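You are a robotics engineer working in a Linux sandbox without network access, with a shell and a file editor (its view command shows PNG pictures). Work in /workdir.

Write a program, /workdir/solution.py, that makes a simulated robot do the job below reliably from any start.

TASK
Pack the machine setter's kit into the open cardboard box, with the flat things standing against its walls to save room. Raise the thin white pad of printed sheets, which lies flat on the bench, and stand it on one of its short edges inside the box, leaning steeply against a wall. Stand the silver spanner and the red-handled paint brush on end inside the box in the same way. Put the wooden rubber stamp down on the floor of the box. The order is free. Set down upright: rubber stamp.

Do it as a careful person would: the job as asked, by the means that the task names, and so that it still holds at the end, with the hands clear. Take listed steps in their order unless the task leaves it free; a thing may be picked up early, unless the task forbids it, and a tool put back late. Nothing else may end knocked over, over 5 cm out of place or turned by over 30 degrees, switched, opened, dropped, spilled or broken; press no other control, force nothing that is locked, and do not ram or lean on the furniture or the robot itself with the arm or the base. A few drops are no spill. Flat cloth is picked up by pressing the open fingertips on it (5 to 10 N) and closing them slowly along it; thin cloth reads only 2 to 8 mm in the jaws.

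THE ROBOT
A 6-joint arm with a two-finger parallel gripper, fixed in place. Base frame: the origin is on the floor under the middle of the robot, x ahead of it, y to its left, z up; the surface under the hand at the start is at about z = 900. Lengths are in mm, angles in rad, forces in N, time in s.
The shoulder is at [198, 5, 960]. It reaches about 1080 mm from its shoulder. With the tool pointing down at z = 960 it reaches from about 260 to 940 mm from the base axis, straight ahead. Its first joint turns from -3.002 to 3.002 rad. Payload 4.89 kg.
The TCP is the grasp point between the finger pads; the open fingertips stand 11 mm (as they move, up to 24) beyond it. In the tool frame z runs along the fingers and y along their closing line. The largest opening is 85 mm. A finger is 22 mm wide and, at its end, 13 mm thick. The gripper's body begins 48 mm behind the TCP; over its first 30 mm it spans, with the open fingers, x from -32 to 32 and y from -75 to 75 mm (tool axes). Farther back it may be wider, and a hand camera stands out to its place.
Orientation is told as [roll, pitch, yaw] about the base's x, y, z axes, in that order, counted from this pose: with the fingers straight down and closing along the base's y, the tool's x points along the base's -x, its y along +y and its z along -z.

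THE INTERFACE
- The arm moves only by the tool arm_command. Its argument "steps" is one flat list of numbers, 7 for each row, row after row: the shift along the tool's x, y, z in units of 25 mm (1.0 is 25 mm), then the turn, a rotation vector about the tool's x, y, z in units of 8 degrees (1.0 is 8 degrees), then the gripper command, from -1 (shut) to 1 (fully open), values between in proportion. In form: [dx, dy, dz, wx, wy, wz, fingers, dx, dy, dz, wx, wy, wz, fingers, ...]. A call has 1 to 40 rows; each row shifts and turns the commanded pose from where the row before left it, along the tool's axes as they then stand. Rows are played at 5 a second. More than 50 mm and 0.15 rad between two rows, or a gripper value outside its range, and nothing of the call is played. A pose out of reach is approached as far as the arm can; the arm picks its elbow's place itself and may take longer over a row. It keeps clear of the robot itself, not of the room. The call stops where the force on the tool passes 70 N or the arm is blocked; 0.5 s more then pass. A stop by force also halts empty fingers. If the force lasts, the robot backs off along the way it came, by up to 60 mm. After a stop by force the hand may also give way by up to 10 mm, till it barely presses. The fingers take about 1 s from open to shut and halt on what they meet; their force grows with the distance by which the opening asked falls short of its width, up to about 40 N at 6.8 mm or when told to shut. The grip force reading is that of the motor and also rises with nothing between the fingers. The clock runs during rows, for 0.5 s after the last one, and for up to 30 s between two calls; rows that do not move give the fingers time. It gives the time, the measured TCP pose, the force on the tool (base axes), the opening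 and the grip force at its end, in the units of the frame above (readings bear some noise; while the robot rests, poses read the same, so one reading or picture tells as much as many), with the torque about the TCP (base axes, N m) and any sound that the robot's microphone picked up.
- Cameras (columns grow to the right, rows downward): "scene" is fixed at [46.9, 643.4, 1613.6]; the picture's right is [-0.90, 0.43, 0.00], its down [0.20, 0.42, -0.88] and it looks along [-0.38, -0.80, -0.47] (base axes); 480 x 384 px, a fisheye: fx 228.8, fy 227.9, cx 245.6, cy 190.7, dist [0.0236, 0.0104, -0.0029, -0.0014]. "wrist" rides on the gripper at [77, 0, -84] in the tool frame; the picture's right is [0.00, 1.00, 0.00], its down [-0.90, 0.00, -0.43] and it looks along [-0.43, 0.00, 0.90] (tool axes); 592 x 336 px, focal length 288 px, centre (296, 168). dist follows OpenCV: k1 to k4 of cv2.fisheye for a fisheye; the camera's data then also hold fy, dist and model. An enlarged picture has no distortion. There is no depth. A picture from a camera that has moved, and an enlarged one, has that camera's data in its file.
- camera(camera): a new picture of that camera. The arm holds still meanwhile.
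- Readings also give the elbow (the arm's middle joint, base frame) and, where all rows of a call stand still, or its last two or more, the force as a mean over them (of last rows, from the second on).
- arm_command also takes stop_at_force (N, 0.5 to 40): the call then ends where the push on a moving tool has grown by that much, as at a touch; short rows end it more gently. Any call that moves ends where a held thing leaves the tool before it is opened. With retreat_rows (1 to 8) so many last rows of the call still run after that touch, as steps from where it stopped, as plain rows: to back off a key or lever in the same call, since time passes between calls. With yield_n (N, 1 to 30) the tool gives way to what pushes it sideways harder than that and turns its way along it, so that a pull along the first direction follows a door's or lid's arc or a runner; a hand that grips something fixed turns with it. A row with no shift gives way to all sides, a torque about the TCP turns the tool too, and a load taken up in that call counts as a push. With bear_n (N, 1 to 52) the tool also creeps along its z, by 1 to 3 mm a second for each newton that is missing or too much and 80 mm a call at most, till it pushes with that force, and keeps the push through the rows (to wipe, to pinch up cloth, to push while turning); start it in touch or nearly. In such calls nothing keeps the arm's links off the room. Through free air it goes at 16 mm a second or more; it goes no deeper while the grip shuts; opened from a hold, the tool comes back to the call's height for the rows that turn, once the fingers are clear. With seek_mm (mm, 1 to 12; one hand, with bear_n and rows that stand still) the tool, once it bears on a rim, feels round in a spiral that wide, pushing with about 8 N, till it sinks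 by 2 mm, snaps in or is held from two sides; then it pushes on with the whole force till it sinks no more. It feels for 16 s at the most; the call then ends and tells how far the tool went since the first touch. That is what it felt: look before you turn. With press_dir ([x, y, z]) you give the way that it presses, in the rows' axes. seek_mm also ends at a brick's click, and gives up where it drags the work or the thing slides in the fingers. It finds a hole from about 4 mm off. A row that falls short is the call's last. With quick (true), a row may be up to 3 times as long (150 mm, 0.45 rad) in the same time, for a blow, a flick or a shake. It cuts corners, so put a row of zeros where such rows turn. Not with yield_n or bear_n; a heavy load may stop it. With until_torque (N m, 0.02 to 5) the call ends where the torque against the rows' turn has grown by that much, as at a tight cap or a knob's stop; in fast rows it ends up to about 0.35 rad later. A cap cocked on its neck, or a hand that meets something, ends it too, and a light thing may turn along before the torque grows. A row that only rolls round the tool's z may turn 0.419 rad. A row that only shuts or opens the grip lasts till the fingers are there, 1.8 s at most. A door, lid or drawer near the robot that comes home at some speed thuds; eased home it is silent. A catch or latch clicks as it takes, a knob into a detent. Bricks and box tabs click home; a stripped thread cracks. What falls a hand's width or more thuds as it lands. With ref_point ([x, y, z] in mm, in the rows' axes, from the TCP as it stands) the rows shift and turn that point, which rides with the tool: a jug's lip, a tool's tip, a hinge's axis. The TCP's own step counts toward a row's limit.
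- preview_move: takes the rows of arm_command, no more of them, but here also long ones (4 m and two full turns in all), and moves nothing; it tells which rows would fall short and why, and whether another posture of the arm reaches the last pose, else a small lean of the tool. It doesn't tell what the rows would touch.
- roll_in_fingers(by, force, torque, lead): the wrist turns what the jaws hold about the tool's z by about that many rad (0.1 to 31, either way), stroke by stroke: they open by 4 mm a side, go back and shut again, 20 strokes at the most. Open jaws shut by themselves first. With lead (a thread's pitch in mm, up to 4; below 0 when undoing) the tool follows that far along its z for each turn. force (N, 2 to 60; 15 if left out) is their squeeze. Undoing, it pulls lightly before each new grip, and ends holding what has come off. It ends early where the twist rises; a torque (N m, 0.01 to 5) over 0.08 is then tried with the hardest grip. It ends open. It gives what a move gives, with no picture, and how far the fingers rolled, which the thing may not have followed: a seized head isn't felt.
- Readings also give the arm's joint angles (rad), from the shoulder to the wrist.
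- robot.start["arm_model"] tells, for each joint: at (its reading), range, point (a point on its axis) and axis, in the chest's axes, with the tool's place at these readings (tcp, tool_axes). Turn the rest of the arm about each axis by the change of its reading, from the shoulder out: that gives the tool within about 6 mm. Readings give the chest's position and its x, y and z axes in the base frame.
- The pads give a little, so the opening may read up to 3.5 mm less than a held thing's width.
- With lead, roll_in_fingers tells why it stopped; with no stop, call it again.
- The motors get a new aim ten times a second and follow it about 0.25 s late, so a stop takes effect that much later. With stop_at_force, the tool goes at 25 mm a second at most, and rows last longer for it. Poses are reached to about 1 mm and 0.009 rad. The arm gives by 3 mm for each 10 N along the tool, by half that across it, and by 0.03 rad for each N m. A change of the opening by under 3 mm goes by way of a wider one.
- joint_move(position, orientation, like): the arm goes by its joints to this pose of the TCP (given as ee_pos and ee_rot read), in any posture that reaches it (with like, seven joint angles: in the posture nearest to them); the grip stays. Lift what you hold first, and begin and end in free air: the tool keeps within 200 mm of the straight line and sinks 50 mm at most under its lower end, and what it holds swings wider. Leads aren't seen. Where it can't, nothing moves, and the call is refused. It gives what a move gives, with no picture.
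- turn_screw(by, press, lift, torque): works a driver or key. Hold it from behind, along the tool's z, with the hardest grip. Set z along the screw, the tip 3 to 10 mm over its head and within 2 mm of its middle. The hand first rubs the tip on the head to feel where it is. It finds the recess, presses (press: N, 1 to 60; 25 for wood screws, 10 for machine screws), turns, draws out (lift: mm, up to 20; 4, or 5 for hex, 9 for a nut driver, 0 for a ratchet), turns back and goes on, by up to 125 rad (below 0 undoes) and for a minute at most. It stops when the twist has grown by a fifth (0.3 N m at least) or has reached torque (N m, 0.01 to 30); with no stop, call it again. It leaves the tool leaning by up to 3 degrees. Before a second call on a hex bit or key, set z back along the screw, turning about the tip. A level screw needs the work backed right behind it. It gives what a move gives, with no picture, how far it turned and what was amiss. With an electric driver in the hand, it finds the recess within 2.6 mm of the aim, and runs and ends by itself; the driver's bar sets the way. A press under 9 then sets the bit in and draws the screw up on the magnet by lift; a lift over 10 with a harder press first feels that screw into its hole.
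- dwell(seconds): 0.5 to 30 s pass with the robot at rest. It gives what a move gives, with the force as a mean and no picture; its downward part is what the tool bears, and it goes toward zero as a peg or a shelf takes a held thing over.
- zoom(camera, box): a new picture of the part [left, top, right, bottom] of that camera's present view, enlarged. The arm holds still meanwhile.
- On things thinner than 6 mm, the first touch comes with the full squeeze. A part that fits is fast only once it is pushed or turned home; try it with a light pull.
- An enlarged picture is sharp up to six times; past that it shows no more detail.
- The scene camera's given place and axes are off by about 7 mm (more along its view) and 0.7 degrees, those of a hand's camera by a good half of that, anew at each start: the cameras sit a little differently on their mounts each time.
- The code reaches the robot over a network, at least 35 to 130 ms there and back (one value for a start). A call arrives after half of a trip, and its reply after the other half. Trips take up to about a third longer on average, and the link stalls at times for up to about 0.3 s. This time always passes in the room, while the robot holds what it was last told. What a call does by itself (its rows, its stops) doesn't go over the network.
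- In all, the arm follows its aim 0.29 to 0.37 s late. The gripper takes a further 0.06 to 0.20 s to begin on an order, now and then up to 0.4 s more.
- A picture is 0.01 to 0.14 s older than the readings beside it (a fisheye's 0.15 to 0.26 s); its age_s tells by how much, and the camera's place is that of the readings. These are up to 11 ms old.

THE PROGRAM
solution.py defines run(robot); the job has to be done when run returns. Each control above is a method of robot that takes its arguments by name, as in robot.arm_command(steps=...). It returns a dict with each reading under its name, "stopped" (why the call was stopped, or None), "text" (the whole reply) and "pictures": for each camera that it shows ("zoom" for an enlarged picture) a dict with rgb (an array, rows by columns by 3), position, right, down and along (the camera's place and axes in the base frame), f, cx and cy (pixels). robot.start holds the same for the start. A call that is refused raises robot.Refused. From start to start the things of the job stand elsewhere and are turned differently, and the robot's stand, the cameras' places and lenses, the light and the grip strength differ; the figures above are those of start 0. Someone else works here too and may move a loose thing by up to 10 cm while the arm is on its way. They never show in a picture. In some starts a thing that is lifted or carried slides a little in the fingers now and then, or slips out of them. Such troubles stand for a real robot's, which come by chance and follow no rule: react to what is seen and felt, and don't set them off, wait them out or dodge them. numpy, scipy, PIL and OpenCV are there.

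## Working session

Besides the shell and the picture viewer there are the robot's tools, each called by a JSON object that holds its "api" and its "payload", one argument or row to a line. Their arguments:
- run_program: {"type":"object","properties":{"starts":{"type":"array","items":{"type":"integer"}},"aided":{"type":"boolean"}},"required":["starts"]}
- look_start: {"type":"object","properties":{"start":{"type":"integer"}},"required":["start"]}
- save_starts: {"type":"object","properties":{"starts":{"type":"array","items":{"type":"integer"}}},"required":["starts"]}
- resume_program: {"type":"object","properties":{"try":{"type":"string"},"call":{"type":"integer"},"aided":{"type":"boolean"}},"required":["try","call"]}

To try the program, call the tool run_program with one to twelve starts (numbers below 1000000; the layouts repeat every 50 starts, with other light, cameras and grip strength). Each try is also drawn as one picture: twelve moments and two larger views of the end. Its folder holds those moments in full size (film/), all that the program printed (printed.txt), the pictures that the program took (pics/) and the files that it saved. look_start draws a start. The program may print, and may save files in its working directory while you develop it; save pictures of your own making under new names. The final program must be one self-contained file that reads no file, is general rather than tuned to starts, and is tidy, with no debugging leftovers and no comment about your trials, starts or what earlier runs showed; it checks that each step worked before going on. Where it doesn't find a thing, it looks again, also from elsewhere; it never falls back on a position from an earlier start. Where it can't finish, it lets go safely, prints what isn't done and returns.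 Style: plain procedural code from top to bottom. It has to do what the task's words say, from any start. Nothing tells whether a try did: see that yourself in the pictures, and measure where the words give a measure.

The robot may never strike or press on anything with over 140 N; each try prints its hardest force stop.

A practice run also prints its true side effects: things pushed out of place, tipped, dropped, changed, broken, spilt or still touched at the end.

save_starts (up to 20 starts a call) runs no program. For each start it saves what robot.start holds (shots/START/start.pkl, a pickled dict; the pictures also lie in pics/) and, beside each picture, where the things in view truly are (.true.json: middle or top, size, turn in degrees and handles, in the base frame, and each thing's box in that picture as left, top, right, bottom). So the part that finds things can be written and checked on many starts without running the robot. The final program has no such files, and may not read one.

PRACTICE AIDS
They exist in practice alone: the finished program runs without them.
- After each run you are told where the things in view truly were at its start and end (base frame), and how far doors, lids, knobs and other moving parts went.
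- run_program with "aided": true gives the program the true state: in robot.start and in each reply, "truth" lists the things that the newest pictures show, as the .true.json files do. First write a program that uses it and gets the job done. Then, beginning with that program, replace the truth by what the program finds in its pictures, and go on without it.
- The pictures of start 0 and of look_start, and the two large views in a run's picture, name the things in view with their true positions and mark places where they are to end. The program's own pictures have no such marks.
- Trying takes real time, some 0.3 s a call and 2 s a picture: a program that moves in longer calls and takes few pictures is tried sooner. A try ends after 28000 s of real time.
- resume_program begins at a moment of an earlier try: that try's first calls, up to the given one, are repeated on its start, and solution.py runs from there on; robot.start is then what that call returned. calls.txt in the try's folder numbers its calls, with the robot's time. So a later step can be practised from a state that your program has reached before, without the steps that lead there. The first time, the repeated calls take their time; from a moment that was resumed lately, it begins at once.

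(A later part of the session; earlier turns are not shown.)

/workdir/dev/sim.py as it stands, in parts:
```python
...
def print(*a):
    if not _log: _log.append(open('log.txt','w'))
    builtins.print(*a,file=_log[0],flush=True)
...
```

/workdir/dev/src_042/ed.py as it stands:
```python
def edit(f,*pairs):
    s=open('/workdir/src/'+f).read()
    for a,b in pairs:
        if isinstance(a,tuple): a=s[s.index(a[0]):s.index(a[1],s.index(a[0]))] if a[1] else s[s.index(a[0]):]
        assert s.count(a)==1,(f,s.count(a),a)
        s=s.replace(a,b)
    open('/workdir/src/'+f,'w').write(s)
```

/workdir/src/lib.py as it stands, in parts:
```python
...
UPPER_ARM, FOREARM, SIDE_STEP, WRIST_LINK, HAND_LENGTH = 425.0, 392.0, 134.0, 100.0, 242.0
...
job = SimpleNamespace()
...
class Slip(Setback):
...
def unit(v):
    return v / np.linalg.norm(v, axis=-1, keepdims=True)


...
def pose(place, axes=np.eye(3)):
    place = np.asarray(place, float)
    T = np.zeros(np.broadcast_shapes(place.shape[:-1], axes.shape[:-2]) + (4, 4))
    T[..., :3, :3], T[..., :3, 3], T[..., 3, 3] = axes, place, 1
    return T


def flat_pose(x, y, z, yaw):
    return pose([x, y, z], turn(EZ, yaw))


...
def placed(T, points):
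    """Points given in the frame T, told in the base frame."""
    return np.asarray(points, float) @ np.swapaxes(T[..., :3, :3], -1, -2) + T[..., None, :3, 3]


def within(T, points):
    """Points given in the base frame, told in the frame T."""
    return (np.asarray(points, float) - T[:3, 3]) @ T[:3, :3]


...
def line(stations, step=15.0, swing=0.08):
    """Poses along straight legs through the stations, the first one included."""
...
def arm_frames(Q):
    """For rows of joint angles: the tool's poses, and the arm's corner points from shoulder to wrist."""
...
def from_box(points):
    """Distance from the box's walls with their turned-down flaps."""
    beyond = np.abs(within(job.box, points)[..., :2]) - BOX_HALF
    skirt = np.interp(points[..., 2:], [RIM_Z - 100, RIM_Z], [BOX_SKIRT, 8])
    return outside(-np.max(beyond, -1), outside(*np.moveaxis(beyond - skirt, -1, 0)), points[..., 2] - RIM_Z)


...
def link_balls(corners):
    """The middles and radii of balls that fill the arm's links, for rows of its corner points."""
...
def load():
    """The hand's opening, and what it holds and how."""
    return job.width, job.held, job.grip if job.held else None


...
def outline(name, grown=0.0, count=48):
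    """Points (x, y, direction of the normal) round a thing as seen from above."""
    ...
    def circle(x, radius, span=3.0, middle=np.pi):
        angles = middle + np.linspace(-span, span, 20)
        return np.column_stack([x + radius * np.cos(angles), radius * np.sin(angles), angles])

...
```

```bash
cd /workdir/src; ls; wc -l a_head.py b_pics.py c_find.py c_grip.py c_hbox.py d_1know.py d_2plan.py d_3act.py; cat a_head.py
```

```text
a_head.py
b_pics.py
c_find.py
c_grip.py
c_hbox.py
core.py
d_1know.py
d_2plan.py
d_3act.py
dv.py
ed.py
fin.py
lg.sh
lib.py
mk.sh
prep.py
prep2.py
prep3.py
q.py
q2.py
res.sh
st.py
syn.txt
t.py
t10.py
t11.py
t12.py
t13.py
t14.py
t15.py
t16.py
t17.py
t18.py
t19.py
t20.py
t21.py
t22.py
t23.py
t24.py
t25.py
t26.py
t27.py
t28.py
t29.py
t3.py
t30.py
t31.py
t32.py
t33.py
t34.py
t35.py
t36.py
t37.py
t38.py
t39.py
t4.py
t40.py
t41.py
t42.py
t43.py
t44.py
t5.py
t6.py
t7.py
t8.py
t9.py
v1.py
v10.py
v11.py
v12.py
v13.py
v14.py
v15.py
v2.py
v3.py
v4.py
v5.py
v6.py
v7.py
v8.py
v9.py
x_data.py
x_dev.py
x_drift.py
x_drop.py
x_drop0.py
x_drop2.py
x_hand.py
x_mast.py
x_prev.py
x_probe.py
x_probe2.py
x_res.py
x_res2.py
x_survey.py
   545 a_head.py
   226 b_pics.py
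   250 c_find.py
   161 c_grip.py
    99 c_hbox.py
   256 d_1know.py
   564 d_2plan.py
   362 d_3act.py
  2463 total
"""Pack the machine setter's kit into the open cardboard box.

The hand camera surveys the bench, calibrates itself and maps what stands about. The stamp is set on
the floor of the box. Spanner and brush are gripped at a slant, turned on end and leant on a wall.
The pad is too wide for the jaws, so it is slid over the bench's edge, pinched there and leant too.

Lengths are in mm and angles in rad. A pose is a 4 x 4 matrix in the base frame. A thing's frame has
its origin in its middle and x along its length; z points up while it rests as it does on the bench.
"""
from itertools import combinations, islice, product
from types import SimpleNamespace

import cv2
import numpy as np
from scipy import ndimage
from scipy.optimize import least_squares, minimize
from scipy.spatial import cKDTree
from scipy.spatial.transform import Rotation

EX, EY, EZ = np.eye(3)
DEG = np.pi / 180

# The robot.
TOOL_DOWN = np.diag([-1.0, 1.0, -1.0])
ARM_BASE = np.array([60.0, 0.0, 960.0])
UPPER_ARM, FOREARM, SIDE_STEP, WRIST_LINK, HAND_LENGTH = 425.0, 392.0, 134.0, 100.0, 242.0
JOINT_LOW = np.array([-2.6, -0.6, 0.3, -1.05, 0.35, -3.02])
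JOINT_HIGH = np.array([2.6, 1.85, 2.76, 4.65, 2.79, 3.02])
CAMERA_MOUNT = np.array([[0, -0.9027, -0.4303, 77], [1, 0, 0, 0], [0, -0.4303, 0.9027, -85], [0, 0, 0, 1]])
MAST_HEAD = np.array([-63.0, -198.0, 1530.0])
SHUT, OPEN = 0.0, 85.0

# The bench, the box and the kit.
BENCH_Z, FLOOR_Z, RIM_Z = 900.0, 906.0, 1100.0
BOX_HALF = np.array([130.5, 100.5])
RIM_HALF = BOX_HALF + 7
BOX_SKIRT = 28.0
BOX_SHIFT = 38.0
BACK_DEPTH = 440.0
SIZE = {"stamp": (62, 32, 78), "spanner": (174, 30, 9), "brush": (220, 51, 17), "pad": (148, 105, 6)}
KNOB_Z, KNOB_RADIUS = 22.0, 16.0

# How things are held: the end that will stand on the floor, the place of the grip, and a cost.
HOLDS = {"spanner": ((1, -48, 0), (-1, 30, 10)), "brush": ((1, -72, 0), (-1, 35, 10))}
SLANT = {"spanner": 47, "brush": 42}
BALANCE = {"spanner": (0, -25, 25), "brush": (28, -38, -70)}
ORDER = ("stamp", "brush", "pad", "spanner")
MOST_MOVES = 24
HOVER = 70.0
LEAN, STEEP = 14 * DEG, 66 * DEG
PRESS_GAP, PINCH_GAP, PINCH = 72.0, 44.0, 28 * DEG
PAD_GAP, PAD_FOOT, PAD_TILT = 15.0, 46.0, 15 * DEG

# Pictures are laid out on a plane in cells of this size, and each cell is rated for these traits.
CELL = 1.5
TRAITS = ("seen", "red", "warm", "pale", "busy", "dark", "vivid", "spine", "ink", "shade")

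FACE_Z = {"spanner": 4, "brush": 13, "pad": 6}
SURE = {"box": 0.4, "stamp": 0.66, "spanner": 0.56, "brush": 0.55, "pad": 0.55, "held": 0.3, "packed": 0.3,
        "rim": 0.25}
SURE_IN_BOX = {"stamp": 0.6, "spanner": 0.5, "brush": 0.45, "pad": 0.58}

job = SimpleNamespace()


class Setback(Exception):
    """A step did not work; the thing in hand has to be looked for and tackled afresh."""


class Slip(Setback):
    """The fingers have lost what they held."""


# ---------------------------------------------------------------- geometry

def unit(v):
    return v / np.linalg.norm(v, axis=-1, keepdims=True)


def heading(angle):
    return np.array([np.cos(angle), np.sin(angle), 0.0])


def wrap(angle):
    return (angle + np.pi) % (2 * np.pi) - np.pi


def turn(axis, angle):
    """Rotation matrices about a unit axis, for one angle or many."""
    k = np.cross(np.eye(3), axis)
    angle = np.asarray(angle, float)[..., None, None]
    return np.eye(3) + np.sin(angle) * k + (1 - np.cos(angle)) * (k @ k)


def pose(place, axes=np.eye(3)):
    place = np.asarray(place, float)
    T = np.zeros(np.broadcast_shapes(place.shape[:-1], axes.shape[:-2]) + (4, 4))
    T[..., :3, :3], T[..., :3, 3], T[..., 3, 3] = axes, place, 1
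    return T


def flat_pose(x, y, z, yaw):
    return pose([x, y, z], turn(EZ, yaw))


def yaw_of(T):
    return np.arctan2(T[1, 0], T[0, 0])


def shifted(T, by):
    return pose(by) @ T


def placed(T, points):
    """Points given in the frame T, told in the base frame."""
    return np.asarray(points, float) @ np.swapaxes(T[..., :3, :3], -1, -2) + T[..., None, :3, 3]


def within(T, points):
    """Points given in the base frame, told in the frame T."""
    return (np.asarray(points, float) - T[:3, 3]) @ T[:3, :3]


def between(a, b):
    """The distance between the origins of two frames."""
    return np.linalg.norm(a[:3, 3] - b[:3, 3])


def apart(a, b):
    """How far two poses differ, with a turn counted at 100 mm from its axis."""
    return between(a, b) + 100 * Rotation.from_matrix(a[:3, :3].T @ b[:3, :3]).magnitude()


def tool_axes(z, y):
    z = unit(z)
    y = unit(y - z * (y @ z))
    return np.column_stack([np.cross(y, z), y, z])


def tool_at(point, local, axes):
    """The pose with these axes that puts its point `local` on `point`."""
    return pose(point - axes @ np.asarray(local, float), axes)


def line(stations, step=15.0, swing=0.08):
    """Poses along straight legs through the stations, the first one included."""
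    poses = [stations[0][None]]
    for a, b in zip(stations, stations[1:]):
        shift = b[:3, 3] - a[:3, 3]
        spin = Rotation.from_matrix(a[:3, :3].T @ b[:3, :3]).as_rotvec()
        count = int(max(np.linalg.norm(shift) / step, np.linalg.norm(spin) / swing)) + 1
        t = np.linspace(0, 1, count + 1)[1:, None]
        poses.append(pose(a[:3, 3] + t * shift, a[:3, :3] @ Rotation.from_rotvec(t * spin).as_matrix()))
    return np.concatenate(poses)


# ---------------------------------------------------------------- the arm and its room

def arm_frames(Q):
    """For rows of joint angles: the tool's poses, and the arm's corner points from shoulder to wrist."""
    base = turn(EZ, Q[:, 0])
    upper = base @ turn(EY, Q[:, 1])
    fore = base @ turn(EY, Q[:, 1] + Q[:, 2])
    wrist = base @ turn(EY, Q[:, 1] + Q[:, 2] - Q[:, 3])
    side = base[..., 1]
    shoulder = ARM_BASE + SIDE_STEP * side
    elbow = ARM_BASE + UPPER_ARM * upper[..., 2]
    cuff = elbow + FOREARM * fore[..., 2]
    centre = cuff + SIDE_STEP * side + WRIST_LINK * wrist[..., 0]
    axes = wrist @ turn(EX, np.pi / 2 - Q[:, 4]) @ TOOL_DOWN @ turn(EZ, Q[:, 5])
    corners = [shoulder, elbow + SIDE_STEP * side, elbow, cuff, cuff + SIDE_STEP * side, centre]
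    return pose(centre + HAND_LENGTH * axes[..., 2], axes), np.stack(corners, 1)


def joints_for(poses):
    """Joint angles for rows of tool poses, elbow up; None if one of them is out of reach."""
    centre = poses[:, :3, 3] - HAND_LENGTH * poses[:, :3, 2] - ARM_BASE
    radius = np.hypot(centre[:, 0], centre[:, 1])
    if radius.min() < SIDE_STEP + 90:
        return None
    q1 = np.arctan2(centre[:, 1], centre[:, 0]) - np.arcsin(SIDE_STEP / radius)
    axes = turn(EZ, -q1) @ poses[:, :3, :3]
    q5 = np.arccos(np.clip(axes[:, 1, 2], -1, 1))
    pitch = np.arctan2(-axes[:, 0, 2], -axes[:, 2, 2])
    out = np.sqrt(radius ** 2 - SIDE_STEP ** 2) - WRIST_LINK * np.cos(pitch)
    up = centre[:, 2] + WRIST_LINK * np.sin(pitch)
    bend = (out ** 2 + up ** 2 - UPPER_ARM ** 2 - FOREARM ** 2) / (2 * UPPER_ARM * FOREARM)
    if np.abs(bend).max() > 1:
        return None
    q3 = np.arccos(bend)
    q2 = np.arctan2(out, up) - np.arctan2(FOREARM * np.sin(q3), UPPER_ARM + FOREARM * bend)
    roll = TOOL_DOWN @ turn(EX, q5 - np.pi / 2) @ turn(EY, -pitch) @ axes
    q6 = np.unwrap(np.arctan2(roll[:, 1, 0], roll[:, 0, 0]))
    Q = np.column_stack([q1, q2, q3, q2 + q3 - pitch, q5, q6])
    return Q if np.all((Q > JOINT_LOW) & (Q < JOINT_HIGH)) else None


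def tip_z(gap):
    """How far the fingertips stand beyond the TCP at this opening."""
    return np.sqrt(57.5 ** 2 - (gap / 2 - 5.5) ** 2) - 33.3


def finger_balls(gap):
    return np.array([(x, side * (gap / 2 + 6.5), tip_z(gap) - back, 7)
                     for x, side, back in product((-4.5, 4.5), (-1, 1), (7, 19, 32))])


def hand_balls(gap):
    """Balls (x, y, z, radius) in the tool frame that fill the hand behind its fingers."""
    balls = [(0, 0, -110, 42), (0, 0, -140, 42), (0, 0, -180, 44), (0, 0, -220, 48), (0, 0, -255, 50),
             (82, 0, -97, 22), (55, 0, -115, 12)]
    for side in (-1, 1):
        balls += [(0, side * 63, z, 13) for z in (-44, -58, -72, -86)]
        balls += [(0, side * (gap / 2 + 20), tip_z(gap) - 50, 12), (0, side * 20, -80, 32),
                  (0, side * (gap / 2 + 5), tip_z(gap) - 54, 19)]
    return np.array(balls, float)


def half_width(name, x):
    """Half the width of a flat thing at x along its length."""
    if name == "pad":
        return SIZE["pad"][1] / 2 + 0 * x
    if name == "spanner":
        return np.interp(x, [-87, -84, -80, -76.5, -72, -66, 40, 59, 65, 73, 80, 87],
                         [0, 7, 10, 10.5, 9.5, 6.3, 6.3, 8, 12.5, 14.5, 13, 7])
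    return np.interp(x, [-110, -105, -96, -82, -62, -38, -27, -8, 14, 52, 110],
                     [0, 8, 12.5, 14.8, 12.8, 9.5, 11, 19, 24.5, 24.5, 25.5])


def thing_balls(name):
    """Balls (x, y, z, radius) in a thing's own frame that fill it."""
    length, _, height = SIZE[name]
    if name == "stamp":
        base = [(x, y, -29, 10) for x in (-22, -7, 7, 22) for y in (-6.5, 6.5)]
        return np.array(base + [(0, 0, -8, 10), (0, 0, 6, 11), (0, 0, KNOB_Z, KNOB_RADIUS)], float)
    radius = height / 2
    balls = []
    for x in np.linspace(radius - length / 2, length / 2 - radius, 13):
        half = max(half_width(name, x) - radius, 0)
        balls += [(x, y, 0, radius) for y in np.linspace(-half, half, int(half / 8) + 2)]
    return np.array(balls)


def moved_balls(T, balls):
    return np.column_stack([placed(T, balls[:, :3]), balls[:, 3]])


def outside(*overshoots):
    """Signed distance from a block, given how far a point lies beyond each of its faces."""
    overshoots = np.array(np.broadcast_arrays(*overshoots))
    return np.linalg.norm(np.maximum(overshoots, 0), axis=0) + np.minimum(overshoots.max(0), 0)


def from_bench(points):
    """Distance from the bench and from the handles on its front."""
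    depth, z = within(job.bench, points)[..., 0], points[..., 2]
    return np.minimum(outside(-depth, z - BENCH_Z), outside(-depth - 30, z - BENCH_Z + 45))


def from_mast(points):
    """Distance from the mast behind the arm and from the housing on top of it."""
    offset = points - MAST_HEAD
    return np.minimum(np.linalg.norm(offset[..., :2], axis=-1) - 20, np.linalg.norm(offset, axis=-1) - 118)


def from_box(points):
    """Distance from the box's walls with their turned-down flaps."""
    beyond = np.abs(within(job.box, points)[..., :2]) - BOX_HALF
    skirt = np.interp(points[..., 2:], [RIM_Z - 100, RIM_Z], [BOX_SKIRT, 8])
    return outside(-np.max(beyond, -1), outside(*np.moveaxis(beyond - skirt, -1, 0)), points[..., 2] - RIM_Z)


def from_others(points, but):
    """Distance from the mapped clutter, the unmapped back of the bench and the kit but one thing."""
    depth, along = np.moveaxis(within(job.bench, points)[..., :2], -1, 0)
    distance = BACK_DEPTH - depth
    for name, T in job.things.items():
        there = within(job.bench, T[:3, 3])
        nook = np.minimum(there[0] + 130 - depth, 220 - np.abs(along - there[1]))
        distance = np.maximum(distance, np.minimum(nook, 1250 - points[..., 2]))
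    distance = np.minimum(distance, job.clutter.query(points, distance_upper_bound=110)[0])
    for name, T in job.things.items():
        if name != but:
            balls = moved_balls(T, thing_balls(name))
            gaps, nearest = cKDTree(balls[:, :3]).query(points)
            distance = np.minimum(distance, gaps - balls[nearest, 3])
    return distance


def link_balls(corners):
    """The middles and radii of balls that fill the arm's links, for rows of its corner points."""
    shoulder, outer, elbow, cuff, wrist, centre = np.moveaxis(corners, 1, 0)
    side = (outer - elbow) / SIDE_STEP
    ridge = 35 * side + 33 * np.cross(side, unit(outer - shoulder))
    links = [(shoulder, outer, 10, 54, 54), (outer, elbow, 4, 60, 60), (elbow, cuff, 10, 58, 48),
             (cuff, wrist, 4, 61, 44), (wrist + 0.24 * (wrist - centre), centre, 4, 46, 45),
             (shoulder + ridge, outer + ridge, 14, 30, 30)]
    return (np.concatenate([np.linspace(a, b, count, axis=1) for a, b, count, *_ in links], 1),
            np.concatenate([np.linspace(first, last, count) for *_, count, first, last in links]))


def room_at(Q, gap, name=None, grip=None, touching=False):
    """Least free space about the arm for each row of joint angles.

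    name is the thing being worked on and grip its pose in the tool, if it moves with the hand.
    With touching, the fingers and that thing are meant to come close to the bench and the box.
    """
    poses, corners = arm_frames(Q)
    links, link_radii = link_balls(corners)
    tips = finger_balls(gap)
    if grip is not None:
        tips = np.vstack([tips, moved_balls(grip, thing_balls(name))])
    balls = np.vstack([tips, hand_balls(gap)])
    points = np.concatenate([placed(poses, balls[:, :3]), links], 1)
    fixed = np.minimum(from_bench(points), from_box(points))
    if touching:
        fixed[:, :len(tips)] = np.inf
    room = np.min([fixed, from_mast(points), from_others(points, name)], 0) - np.concatenate([balls[:, 3], link_radii])
    front = np.nonzero(balls[:, 2] > -150)[0]
    from_links = np.linalg.norm(points[:, front, None] - links[:, None, :24], axis=-1).min(-1)
    return np.minimum(room.min(1), (from_links - balls[front, 3] - 55).min(1))


def room_along(stations, gap, name=None, grip=None, touching=False):
    """Least free space on straight legs through the stations; minus infinity if out of reach."""
    Q = joints_for(line(stations))
    return -np.inf if Q is None else room_at(Q, gap, name, grip, touching).min()


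def best_plan(plans, least=3.0, enough=22.0):
    """Of (cost, legs, plan) the plan with the best balance of cost and room, or None.

    legs holds the arguments of room_along for each stretch that has to be free.
    """
    best, best_worth = None, -np.inf
    for cost, legs, plan in sorted(plans, key=lambda entry: entry[0]):
        if enough - cost <= best_worth:
            break
        room = enough
        for leg in legs:
            room = min(room, room_along(*leg))
            if room < least or room - cost <= best_worth:
                break
        else:
            best, best_worth = plan, room - cost
    return best


# ---------------------------------------------------------------- moving

def note(reply):
    axes = Rotation.from_euler("xyz", reply["ee_rot"]).as_matrix() @ TOOL_DOWN
    job.tool = pose(reply["ee_pos"], axes)
    job.joints = np.delete(np.array(reply["joint angles"], float), 2)
    job.width = reply["grip_width"]
    job.reply = reply


def play(poses, gaps=None, **options):
    """Send one row for each pose; returns why the arm stopped early, or None."""
    gaps = [job.gap] * len(poses) if gaps is None else gaps
    for first in range(0, len(poses), 40):
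        steps = []
        for T, job.gap in zip(poses[first:first + 40], gaps[first:first + 40]):
            change = np.linalg.inv(job.aim) @ T
            spin = Rotation.from_matrix(change[:3, :3]).as_rotvec()
            steps += [*(change[:3, 3] / 25), *(spin / (8 * DEG)), np.clip(2 * job.gap / OPEN - 1, -1, 1)]
            job.aim = T
        try:
            reply = job.robot.arm_command(steps=[float(value) for value in steps], **options)
        except job.robot.Refused as refusal:
            job.aim = job.tool
            raise Setback(f"a move was refused: {refusal}") from None
        note(reply)
        stopped = reply["stopped"] or ("out of reach" if "out of reach" in reply["text"] else None)
        if stopped or "bear_n" in options or between(job.aim, job.tool) > 12:
            job.aim = job.tool
        if stopped:
            return stopped
    return None


def check_hold():
    """If the fingers have lost what they held, note over which place that was."""
    if job.held and job.width < 0.4 * job.held_width:
        name, job.held = job.held, None
        job.things[name] = flat_pose(*(job.tool @ job.grip)[:2, 3], BENCH_Z + SIZE[name][2] / 2, 0)
        job.lost.add(name)
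        raise Slip(f"the {name} slipped out of the fingers")


def play_through(poses, **options):
    stopped = play(poses, **options)
    check_hold()
    if stopped:
        raise Setback(f"the arm was stopped: {stopped}")


def go(*stations, step=25.0, **options):
    """Move straight through the stations, by `step` mm a row."""
    play_through(line([job.aim, *stations], step, min(0.12, step / 200))[1:], **options)


def set_gap(gap, pace=17.0):
    """Open or shut the fingers by `pace` mm a row."""
    gaps = np.linspace(job.width, gap, int(abs(gap - job.width) / pace) + 2)[1:].tolist() + [gap] * 3
    play([job.aim] * len(gaps), gaps)


def creep(*stations, force=4.0, step=5.0):
    """Move slowly through the stations till something is touched; tells whether that happened."""
    stopped = play(line([job.aim, *stations], step)[1:], stop_at_force=force)
    check_hold()
    return stopped is not None


def feel_down(limit, force=2.5):
    """Sink very slowly by up to `limit` mm; tells whether something was touched."""
    return creep(shifted(job.aim, -limit * EZ), force=force, step=1.0)


def joint_path(corners):
    """Joint angles along straight legs in joint space, close enough together to be rows."""
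    path = [corners[0][None]]
    for a, b in zip(corners, corners[1:]):
        probe = arm_frames(np.linspace(a, b, 9))[0]
        shift = np.linalg.norm(np.diff(probe[:, :3, 3], axis=0), axis=1).max()
        spin = Rotation.from_matrix(np.swapaxes(probe[:-1, :3, :3], 1, 2) @ probe[1:, :3, :3]).magnitude().max()
        path.append(np.linspace(a, b, int(8 * max(shift / 32, spin / 0.12)) + 2)[1:])
    return np.concatenate(path)


def load():
    """The hand's opening, and what it holds and how."""
    return job.width, job.held, job.grip if job.held else None


def clear_path(path, distance):
    """Whether the arm keeps its distance from everything along a path; it may be closer at the ends."""
    way = np.cumsum(np.linalg.norm(np.diff(path, axis=0, prepend=path[:1]), axis=1))
    first, last = room_at(path[[0, -1]], *load()) - 2
    margin = np.minimum(np.minimum(first + 40 * way, last + 40 * (way[-1] - way)), distance)
    return all(np.all(room_at(path[::every], *load()) >= margin[::every]) for every in (5, 1))


def low_routes(start, end):
    """Routes that carry a thing low along the front of the bench, and raise and turn it late."""
    ends = arm_frames(np.array([start, end]))[0]
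    middles = (ends @ job.grip)[:, :3, 3]
    first, last = within(job.bench, middles)[:, 1]
    for share, depth, higher in product((0, 0.25, 0.45, 0.6, 0.75), (110, 170, 230), (0, 60)):
        place = placed(job.bench, [[depth, first + share * (last - first), 0]])[0]
        corners = []
        for T, middle, rise_by in zip(ends, middles, (higher, -higher)):
            swing = np.diff([np.arctan2(*(point - ARM_BASE)[1::-1]) for point in (middle, place)])[0]
            corners.append(joints_for(flat_pose(*place[:2], middle[2] + rise_by, swing) @ shifted(T, -middle)[None]))
        if all(corner is not None for corner in corners):
            yield [start, corners[0][0], corners[1][0], end]


def route_costs(routes):
    """How long routes are; with a thing in the hand, stretches count the more the worse a fall there would be."""
    shares = np.linspace(0, 1, 8)[:, None]
    Q = np.concatenate([routes[:, i, None] * (1 - shares) + routes[:, i + 1, None] * shares for i in range(3)], 1)
    lengths = np.linalg.norm(np.diff(Q, axis=1) * [2, 1.5, 1, 1, 1, 1], axis=2)
    if not job.held:
        return lengths.sum(1)
    middles = (arm_frames(Q[:, 1:].reshape(-1, 6))[0] @ job.grip)[:, :3, 3]
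    depth, _, height = within(job.bench, middles).T
    off_front = np.interp(depth - height / 3, [-150, 0, 60], [12, 4, 0])
    far_back = np.interp(depth + height / 6, [260, 380], [0, 3])
    over_box = np.interp((np.abs(within(job.box, middles)[:, :2]) - BOX_HALF).max(1), [0, 110], [2, 0])
    from_tall = job.clutter.query(middles * [1, 1, 0] + (BENCH_Z + 80) * EZ, distance_upper_bound=120)[0]
    over_clutter = np.interp(from_tall, [30, 120], [3, 0]) * (over_box < 2)
    harm = (0.3 + height / 300) * (1 + over_box) + off_front + far_back + over_clutter
    return (lengths * harm.reshape(lengths.shape)).sum(1)


def first_clear(routes, distance):
    """The cheapest of these routes on which the arm keeps its distance, or None."""
    routes = routes[np.argsort(route_costs(routes))]
    return next((route for route in routes if clear_path(joint_path(route), distance)), None)


def improved(route, distance):
    """A cheaper route than this one, found by shifting its corners at random."""
    for spread in np.geomspace(0.3, 0.04, 10):
        routes = np.repeat(route[None], 120, 0)
        routes[:, 1:3] += job.dice.normal(0, spread, (120, 2, 6)) * (job.dice.uniform(size=(120, 2, 6)) < 0.5)
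        routes[:, 1:3] = np.clip(routes[:, 1:3], JOINT_LOW, JOINT_HIGH)
        cheaper = routes[route_costs(routes) < route_costs(route[None])]
        better = first_clear(np.concatenate([cheaper, [route]]), distance)
        route = route if better is None else better
    return route


def route_to(goal):
    """A free path in joint space to a tool pose, direct or by way of other postures; None if there is none."""
    start, end = job.joints, joints_for(goal[None])[0]
    routes = [np.linspace(start, end, 4)] + (list(low_routes(start, end)) if job.held else [])
    for tuck, rise_by, first, last in product((0.4, 0.7, 1.0), (-0.5, -0.25, 0, 0.25), (0, 0.15), (0.85, 1)):
        corners = start + np.outer((first, last), end - start) + [0, -tuck, tuck - rise_by, -rise_by, 0, 0]
        routes.append([start, *np.clip(corners, JOINT_LOW, JOINT_HIGH), end])
    for spread in np.linspace(0.05, 0.7, 500):
        shares = np.sort(job.dice.uniform(0, 1, (2, 1)), 0) + job.dice.normal(0, spread / 2, (2, 6))
        bulge = job.dice.normal(0, spread, (job.dice.integers(1, 3), 6)) * [0.3, 0.6, 0.6, 0.8, 0.5, 0.3]
        corners = start + np.clip(shares, 0, 1) * (end - start) + bulge
        routes.append([start, *np.clip(corners, JOINT_LOW, JOINT_HIGH), end])
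    for distance in (22, 12, 4):
        route = first_clear(np.array(routes), distance)
        if route is not None:
            return joint_path(improved(route, distance) if job.held else route)
    return None


def path_poses(path, goal):
    return np.concatenate([line([job.aim, *arm_frames(path[1:])[0]], 45, 0.14)[1:], [goal]])


def step_clear():
    """Creep up or toward the front of the bench, wherever there is more room; tells whether that worked."""
    goals = [shifted(job.aim, up * EZ - out * job.bench[:3, 0]) for out, up in ((0, 60), (80, 0), (80, -40))]
    goal = max(goals, key=lambda T: room_along([job.aim, T], *load()) + room_along([T], *load()) / 4)
    return joints_for(goal[None]) is not None and not creep(goal, force=8)


def travel(goal):
    """Go to a tool pose through free air, stepping clear first if there is no way from here."""
    if joints_for(goal[None]) is None:
        raise Setback("a place is out of the arm's reach")
    if between(job.aim, job.tool) > 2:
        job.aim = job.tool
    for _ in range(5):
        path = route_to(goal)
        if path is not None:
            stopped = play(path_poses(path, goal))
            check_hold()
            if stopped is None:
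                return
            if stopped == "out of reach":
                continue
            raise Setback(f"the arm was stopped: {stopped}")
        if not step_clear():
            break
    raise Setback("there is no free way for the arm")
```

```bash
cd /workdir/src; cat t44.py; cat x_probe2.py; ls /workdir/runs | tail -20
```

```text
from dv import *
from lib import *
out=pickle.load(open('/workdir/runs/045_start226/touch.pkl','rb'))
img=np.full((700,1400,3),255,np.uint8); cols=[(255,0,0),(0,160,0),(0,0,255),(200,0,200),(0,160,160),(0,0,0)]
for (q,b0,b1,st),col in zip(out,cols):
    q=q-[0,0.006,0,0,0,0]
    job.box=flat_pose(*b0[0][:2],900,np.radians(b0[1]))
    c=arm_frames(q[None])[1]; sh,outer,elbow=c[0,:3]; side=(outer-elbow)/SIDE_STEP; al=unit(outer-sh); F=pose(outer,np.column_stack([al,side,np.cross(al,side)]))
    rim=placed(job.box,outline('box',0,600)*[1,1,0]+[0,0,200]); p=within(F,rim)
    links,r=link_balls(c); d=from_box(links[0])-r
    print(q[:2].round(3),'model room',d.min().round(1),d.argmin(), 'radial',np.hypot(np.maximum(p[:,0],0),p[:,2]).min().round())
    for a,s,n in p:
        rad=np.hypot(max(a,0),n)
        if rad<130 and -150<s<150: cv2.circle(img,(int(350+2.2*s),int(50+4*rad)),2,col,-1)
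        if -150<a<150 and -150<s<150: cv2.circle(img,(int(1050+2.2*a),int(50-4*n)),2,col,-1)
for k in range(-140,141,20):
    cv2.line(img,(int(350+2.2*k),0),(int(350+2.2*k),700),(220,220,220)); cv2.putText(img,str(k),(int(340+2.2*k),20),0,0.35,(0,0,0)); cv2.putText(img,str(k),(int(1040+2.2*k),20),0,0.35,(0,0,0))
for k in range(0,141,10): cv2.line(img,(0,50+4*k),(1400,50+4*k),(220,220,220)); cv2.putText(img,str(k),(0,50+4*k),0,0.4,(0,0,0))
cv2.imwrite('/workdir/tmp.png',img)

def log(*a): pass
def run(robot):
    import pickle
    vars(job).update(robot=robot, camera_fix=np.eye(4), calibrated=False, cast=0, gap=OPEN, held=None, things={},
                     packed=set(), lost=set(), failed=[], fits={}, pad_place=None, box_shifted=False, dice=np.random.default_rng(1))
    note(robot.start); job.aim=job.tool
    def joint_go(q,n=None,**k):
        job.aim=job.tool
        if n: return play(arm_frames(np.linspace(job.joints,q,n+1)[1:])[0])
        p=joint_path([job.joints,np.array(q)]); return play(path_poses(p,arm_frames(p[-1:])[0][0]),**k)
    def box():
        t=[t for t in robot.camera(camera='scene')['truth'] if 'cardboard' in t['name']]
        return (t[0]['centre'],t[0]['yaw'],t[0]['tilt']) if t else None
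    out=[]
    def Q(q1,q2): return np.array([q1,q2,0.5,q2+0.5+1.57,2.6,0])
    joint_go(Q(-1.5,0.5))
    for q1 in (-1.38,-1.28,-1.18,-1.1,-1.04,-0.98):
        joint_go(Q(q1,0.85)); b0=box(); q2=0.93; joint_go(Q(q1,q2),4)
        while q2<1.3:
            q2+=0.012; st=joint_go(Q(q1,q2),2); b=box()
            if st or b!=b0 or q2-job.joints[1]>0.012: break
        print(q1,round(q2,3),job.joints.round(3).tolist(),st,b0,b); out.append((job.joints,b0,b,st))
        joint_go(Q(q1,0.85),6)
    pickle.dump(out,open('touch.pkl','wb'))
042_start214
042_start215
042_start216
042_start217
042_start218
043_start219
043_start220
043_start221
043_start222
043_start223
043_start224
043_start225
043_start226
043_start227
043_start228
043_start229
043_start230
044_start226
045_start226
046_start226
```

```bash
cd /workdir/src; cat > t45.py <<'E'
from dv import *
from lib import *
import lib
def lb(corners, R=(56,40,32), I=(-36,40,28), main=62):
    shoulder, outer, elbow, cuff, wrist, centre = np.moveaxis(corners, 1, 0)
    side = (outer - elbow) / SIDE_STEP
    n = np.cross(side, unit(outer - shoulder))
    r1 = R[0]*side+R[1]*n; r2=I[0]*side+I[1]*n
    links = [(shoulder, outer, 10, main, main), (outer, elbow, 4, 60, 60), (elbow, cuff, 10, 58, 48),
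             (cuff, wrist, 4, 61, 44), (wrist + 0.24 * (wrist - centre), centre, 4, 46, 45),
             (shoulder + r1, outer + r1, 14, R[2], R[2]),(shoulder + r2, outer + r2, 14, I[2], I[2])]
    return (np.concatenate([np.linspace(a, b, count, axis=1) for a, b, count, *_ in links], 1),
            np.concatenate([np.linspace(first, last, count) for *_, count, first, last in links]))
img=np.full((700,1400,3),255,np.uint8); cols=[(255,0,0),(0,160,0),(0,0,255),(200,0,200),(0,160,160),(0,0,0)]
for run in ('045','046'):
  out=pickle.load(open(f'/workdir/runs/{run}_start226/touch.pkl','rb'))
  for (q,b0,b1,st),col in zip(out,cols):
    q=q-[0,0.006,0,0,0,0]
    job.box=flat_pose(*b0[0][:2],900,np.radians(b0[1]))
    c=arm_frames(q[None])[1]; sh,outer,elbow=c[0,:3]; side=(outer-elbow)/SIDE_STEP; al=unit(outer-sh); F=pose(outer,np.column_stack([al,side,np.cross(al,side)]))
    rim=placed(job.box,outline('box',0,600)*[1,1,0]+[0,0,200]); p=within(F,rim)
    links,r=link_balls(c); d=from_box(links[0])-r
    l2,r2=lb(c); d2=from_box(l2[0])-r2
    print(run,q[:2].round(3),st,'old',d.min().round(1),d.argmin(),'new',d2.min().round(1),d2.argmin(), b0,b1)
    for a,s,n in p:
        if a<0 and -150<s<150 and abs(n)<140: cv2.circle(img,(int(350+2.2*s),int(50+4*abs(n))),2,col,-1 if run=='045' else 1)
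        if -450<a<150 and -100<s<100: cv2.circle(img,(int(1250+1.2*a),int(50+4*abs(n))),2,col,-1 if run=='045' else 1)
for k in range(-140,141,20):
    cv2.line(img,(int(350+2.2*k),0),(int(350+2.2*k),700),(220,220,220)); cv2.putText(img,str(k),(int(340+2.2*k),20),0,0.35,(0,0,0))
for k in range(0,141,10): cv2.line(img,(0,50+4*k),(1400,50+4*k),(220,220,220)); cv2.putText(img,str(k),(0,50+4*k),0,0.4,(0,0,0))
cv2.imwrite('/workdir/tmp.png',img)
E
python t45.py
```

```text
045 [-1.497  1.006] None old 17.3 44 new 1.3 43 ([332.0, -481.0, 1000.0], -48.0, 0) ([333.0, -481.0, 998.0], -48.0, 0)
045 [-1.6    1.019] None old 18.6 44 new 2.4 44 ([333.0, -481.0, 1000.0], -48.0, 0) ([335.0, -482.0, 999.0], -48.0, 0)
045 [-1.662  1.027] None old 23.0 44 new 4.3 44 ([335.0, -482.0, 1000.0], -48.0, 0) ([335.0, -483.0, 1000.0], -48.0, 0)
045 [-1.719  1.048] None old 22.5 45 new 3.9 44 ([335.0, -483.0, 1000.0], -48.0, 0) ([336.0, -483.0, 1000.0], -48.0, 0)
045 [-1.78  1.08] None old 20.4 45 new 0.5 45 ([336.0, -484.0, 1000.0], -48.0, 0) ([337.0, -485.0, 1000.0], -48.0, 0)
045 [-1.841  1.128] None old 25.1 45 new 1.2 45 ([337.0, -485.0, 1000.0], -48.0, 0) ([338.0, -486.0, 1000.0], -48.0, 0)
046 [-1.379  0.996] None old 18.4 44 new 2.6 43 ([332.0, -481.0, 1000.0], -48.0, 0) ([333.0, -481.0, 999.0], -48.0, 0)
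046 [-1.279  0.998] None old 19.7 44 new 18.7 44 ([333.0, -481.0, 1000.0], -48.0, 0) ([333.0, -481.0, 999.0], -48.0, 0)
046 [-1.182  1.02 ] None old 25.1 10 new 18.3 58 ([333.0, -481.0, 1000.0], -48.0, 0) ([333.0, -481.0, 999.0], -48.0, 0)
046 [-1.1    1.039] None old 19.5 11 new 12.6 58 ([333.0, -481.0, 1000.0], -48.0, 0) ([333.0, -482.0, 1000.0], -48.0, 0)
046 [-1.038  1.078] None old 4.0 15 new 4.0 15 ([333.0, -482.0, 1000.0], -48.0, 0) ([333.0, -483.0, 999.0], -48.0, 0)
046 [-0.979  1.081] None old 2.9 15 new 2.9 15 ([333.0, -484.0, 1000.0], -48.0, 0) ([333.0, -484.0, 999.0], -48.0, 0)
```

View /workdir/tmp.png

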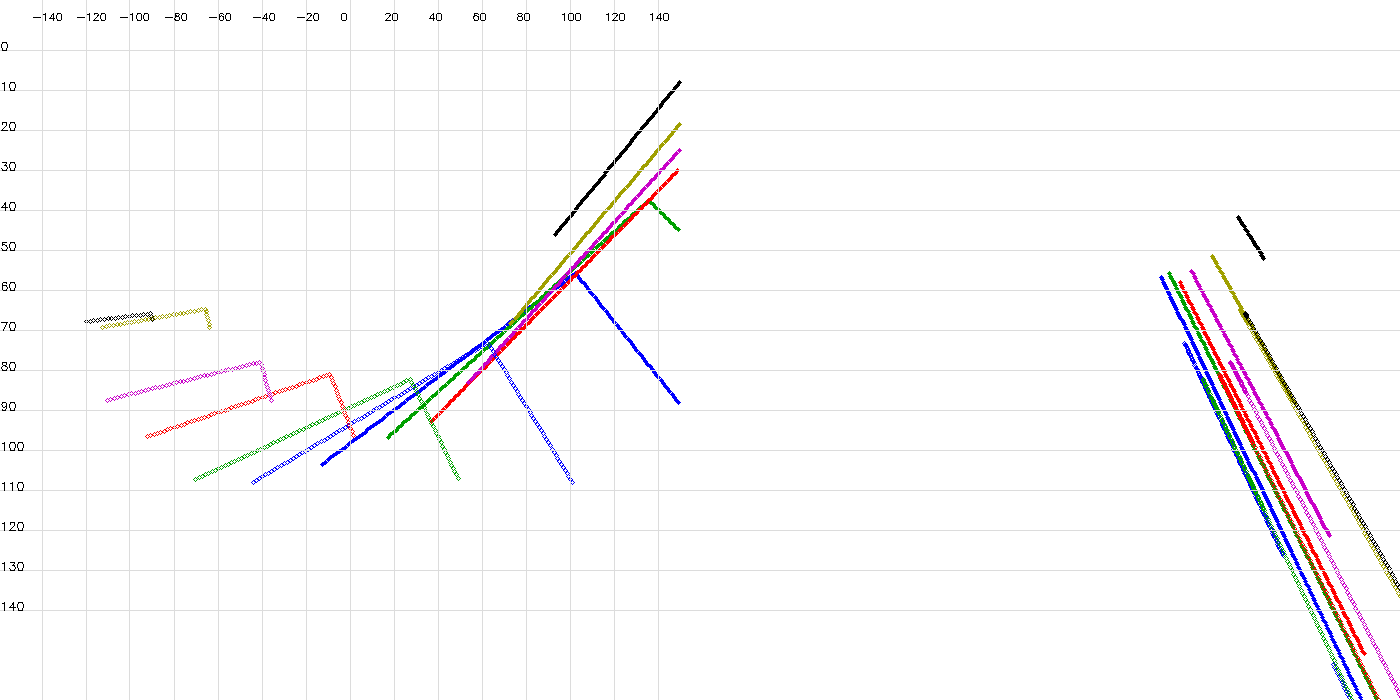

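```bash
cd /workdir/src; cat > /tmp/e.py <<'E'
from ed import edit
edit('a_head.py',
("""    ridge = 35 * side + 33 * np.cross(side, unit(outer - shoulder))
""","""    under = np.cross(side, unit(outer - shoulder))
    ridges = [out * side + down * under for out, down in ((56, 42), (14, 49), (-30, 47))]
"""),
("""             (cuff, wrist, 4, 61, 44), (wrist + 0.24 * (wrist - centre), centre, 4, 46, 45),
             (shoulder + ridge, outer + ridge, 14, 30, 30)]
""","""             (cuff, wrist, 4, 61, 44), (wrist + 0.24 * (wrist - centre), centre, 4, 46, 45)]
    links += [((2 * shoulder + outer) / 3 + ridge, outer + ridge, 10, 32, 32) for ridge in ridges]
"""))
E
PYTHONPATH=. python /tmp/e.py; sh mk.sh; python t45.py | cut -c1-60; cat t30.py t39.py dv.py
```

```text
045 [-1.497  1.006] None old -1.0 39 new 1.3 43 ([332.0, -48
045 [-1.6    1.019] None old 0.8 40 new 2.4 44 ([333.0, -481
045 [-1.662  1.027] None old 2.6 40 new 4.3 44 ([335.0, -482
045 [-1.719  1.048] None old 2.1 40 new 3.9 44 ([335.0, -483
045 [-1.78  1.08] None old -1.2 41 new 0.5 45 ([336.0, -484.
045 [-1.841  1.128] None old 0.7 41 new 1.2 45 ([337.0, -485
046 [-1.379  0.996] None old 0.1 39 new 2.6 43 ([332.0, -481
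046 [-1.279  0.998] None old 3.6 50 new 18.7 44 ([333.0, -48
046 [-1.182  1.02 ] None old 5.9 60 new 18.3 58 ([333.0, -48
046 [-1.1    1.039] None old 3.0 60 new 12.6 58 ([333.0, -48
046 [-1.038  1.078] None old 4.0 15 new 4.0 15 ([333.0, -482
046 [-0.979  1.081] None old 2.9 15 new 2.9 15 ([333.0, -484
from dv import *
from lib import *
r,n,name=sys.argv[1:4]
state(r,n); job.failed=job.failed
T=job.things[name]; print('thing',within(job.box,T[:3,3]).round(),(job.box[:3,:3].T@T[:3,:3]).round(2).T.tolist(),job.packed)
t0=time.time(); m=next_move(name); print(m and m[0],time.time()-t0)
if m and m[0] in('shift','take'):
    tool=T@m[1]; gap=open_for(name,m[1],in_box(T)); print(within(job.box,tool[:3,3]).round(),(job.box[:3,:3].T@tool[:3,:3]).round(2).T.tolist(),gap)
    print(why(joints_for(line([tool,shifted(tool,225*EZ)])),gap,name,None,True),'fingers',(from_box(placed(tool,finger_balls(gap)[:,:3]))-7).min())
if m and m[0]=='draw':
    tool=m[1][0]; print(within(job.box,tool[:3,3]).round(),(job.box[:3,:3].T@tool[:3,:3]).round(2).T.tolist())
    print(why(joints_for(line([tool,shifted(tool,225*EZ)])),0,name,None,True))
if m is None:
    t0=time.time(); u=plan_unpack(name); print('unpack',u and u[0],time.time()-t0)
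# synthetic layouts: stand and clutter of one start, kit of others
from dv import *
from lib import *
import lib as L
rows=pickle.load(open('../data/rows.pkl','rb')); ks=sorted(rows)
def frame(j): return j['bench']@pose([0,j['bench_ends'][1],0])
def make(seed):
    rng=np.random.default_rng(seed)
    while True:
        a=rows[rng.choice(ks)]; job.__dict__.update(pickle.loads(pickle.dumps(a))); job.packed=set(); job.failed=[]; job.pad_place=None; job.lost=set(); job.fits={}; job.held=None; job.box_shifted=False
        same=[k for k in ks if abs(yaw_of(rows[k]['bench'])-yaw_of(a['bench']))<0.2]
        big=job.points[cKDTree(job.points).query(job.points,30)[0][:,-1]<12]; job.points=big; job.things={}; map_clutter()
        def pick(name):
            b=rows[rng.choice(same)]; T=frame(a)@np.linalg.inv(frame(b))@(b['box'] if name=='box' else b['things'][name])
            return flat_pose(*(T[:2,3]+rng.uniform(-25,25,2)),T[2,3],yaw_of(T)+rng.uniform(-.1,.1) if name=='box' else rng.uniform(-3.14,3.14))
        for _ in range(20):
            job.box=pick('box')
            if from_box(job.points).min()>12 and not (np.abs(within(job.box,job.points)[:,:2])<BOX_HALF).all(1).any(): break
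        else: continue
        for name in ORDER:
            for _ in range(30):
                T=pick(name)
                if bench_room(name,T[None])[0]>22 and on_bench(placed(T,thing_balls(name)[:,:3]),8).all(): job.things[name]=T; break
            else: break
        else: break
    job.dice=np.random.default_rng(1); job.gap=job.width=OPEN
def b(w): return (*within(job.bench,w[:3,3])[:2].round().tolist(),round(np.degrees(wrap(yaw_of(w)-yaw_of(job.bench)))))
def at(T): job.aim=job.tool=T; job.joints=joints_for(T[None])[0]
def to(T):
    ok=route_to(T) is not None
    if not ok and joints_for(shifted(job.aim,60*EZ)[None]) is not None: at(shifted(job.aim,60*EZ)); ok=route_to(T) is not None
    at(T); return '' if ok else 'NOROUTE '
def flow():
    home=job.aim; out=''
    for name in ORDER:
        o=f'{name[:2]}: '
        for _ in range(5):
            at(home); job.held=None; m=next_move(name); T=job.things[name]
            if m is None:
                if name!='pad' and not job.box_shifted and (w:=plan_box_shift(name)) is not None:
                    by=w[2][:3,3]-w[1][:3,3]; job.things.update({k:shifted(job.things[k],by) for k in boxed_things()}); job.box=shifted(job.box,by); job.box_shifted=True; o+='box '; continue
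                o+=f'NONE{b(T)} room={box_has_room(name)} '; break
            k,p=m; o+=k+' '
            if k=='slide': job.gap=job.width=p.gap; o+=to(approach(T,p.press)[0]); job.things[name]=p.way[-1]
            elif k=='shift': job.gap=job.width=open_for(name,p); o+=to(approach(T,p)[0]); job.things[name]=plan_set_down(name,np.linalg.inv(p)).rest
            else:
                job.gap=job.width=PINCH_GAP if k=='pinch' else open_for(name,p)
                o+=to(p.way[0] if k=='pinch' else approach(T,p)[0])
                if k=='pinch': at(p.lift[-1])
                grip=p.grip if k=='pinch' else np.linalg.inv(p); job.held,job.grip=name,grip; job.gap=0; job.width=6 if k=='pinch' else grip_width(name,p)
                q=plan_place(name,grip,10) or plan_place(name,grip,3)
                if q is None: o+='NOPLACE '
                else: o+=to(q.way[0]); job.things[name]=q.rest; job.packed.add(name)
                break
        else: o+='NOEND '
        out+=o
    return out
if __name__=='__main__':
    for seed in range(int(sys.argv[1]),int(sys.argv[2])):
        t0=time.time(); make(seed); print(seed,round(np.degrees(yaw_of(job.bench))),flow(),round(time.time()-t0),flush=True)
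import sys,pickle,time
sys.path.insert(0,'/workdir/src')
import numpy as np, cv2
NAMES={"pad of moulding recipe sheets":"pad","open cardboard box":"box","carton":"floor","spanner":"spanner","paint brush":"brush","rubber stamp":"stamp"}
def load(n,job):
    d=pickle.load(open(f'/workdir/data/cal{n}.pkl','rb'))
    job.__dict__.update(camera_fix=d['fix'],calibrated=True,things={},bench=d['bench'],bench_ends=d['ends'],width=0,held=None)
    import lib; lib.balance_white(d['views'])
    tr={}
    for v in d['views']:
        for t in v.truth or []:
            if t['name'] in NAMES: tr[NAMES[t['name']]]=t
    return d['views'],d['pts'],tr
def why(Q,gap,name=None,grip=None,touching=False):
    import lib as L
    if Q is None: return 'unreachable'
    poses,corners=L.arm_frames(Q); links,lr=L.link_balls(corners)
    hand,tips=L.hand_balls(gap),L.finger_balls(gap)
    if grip is not None: tips=np.vstack([tips,L.moved_balls(grip,L.thing_balls(name))])
    balls=np.vstack([tips,hand]); points=np.concatenate([L.placed(poses,balls[:,:3]),links],1)
    radii=np.concatenate([balls[:,3],lr]); out=[]
    for k,f in (('bench',L.from_bench(points)),('box',L.from_box(points)),('mast',L.from_mast(points)),('other',L.from_others(points,name))):
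        f=f-radii
        if touching and k in('bench','box'): f[:,:len(tips)]=np.inf
        i,j=np.unravel_index(f.argmin(),f.shape)
        out.append((f[i,j],f"{k} {f[i,j]:.0f} row {i}/{len(Q)} {balls[j].round() if j<len(balls) else 'link%d'%(j-len(balls))} at {L.within(L.job.bench,points[i,j]).round()}"))
    return min(out)[1]+f' total {L.room_at(Q,gap,name,grip,touching).min():.0f}'
def state(r,n):
    import lib as L, glob
    f=sorted(glob.glob(f'/workdir/runs/*{r}/state{n}.pkl'))[-1]; L.job.__dict__.update(pickle.load(open(f,'rb'))); L.job.packed=set(L.job.packed); L.job.__dict__.setdefault('failed',[]); L.job.fits={}; L.job.__dict__.setdefault('pad_place',None)
def setup(n):
    import lib as L; job=L.job
    views,pts,tr=load(n,job)
    t=tr.get('floor') or tr['box']; c=t.get('centre',t.get('top')); job.box=L.flat_pose(c[0],c[1],900,np.radians(t['yaw']))
    job.things={k:L.flat_pose(*tr[k]['centre'],np.radians(tr[k]['yaw'])) for k in L.SIZE}; job.packed=set(); job.failed=[]; job.pad_place=None; job.lost=set(); job.fits={}
    points=pts[(pts[:,2]>910)&L.on_bench(pts,-12)]; job.points=points[L.cKDTree(points).query(points,14)[0][:,-1]<9]
    job.points=job.points[(L.from_box(job.points)>25)&(np.abs(L.within(job.box,job.points)[:,:2])>L.BOX_HALF).any(1)]
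    L.map_clutter()
    return views,tr
def dump(r):
    import glob
    f=sorted(glob.glob(f'/workdir/runs/{r}/dump.pkl')+glob.glob(f'/workdir/runs/*_start{r}/dump.pkl'))[-1]
    d=pickle.load(open(f,'rb'))
    for v in d['views']:
        if v.rgb.ndim<3: v.rgb=cv2.imdecode(v.rgb,1); v.free=cv2.imdecode(v.free,0)
    return d
```

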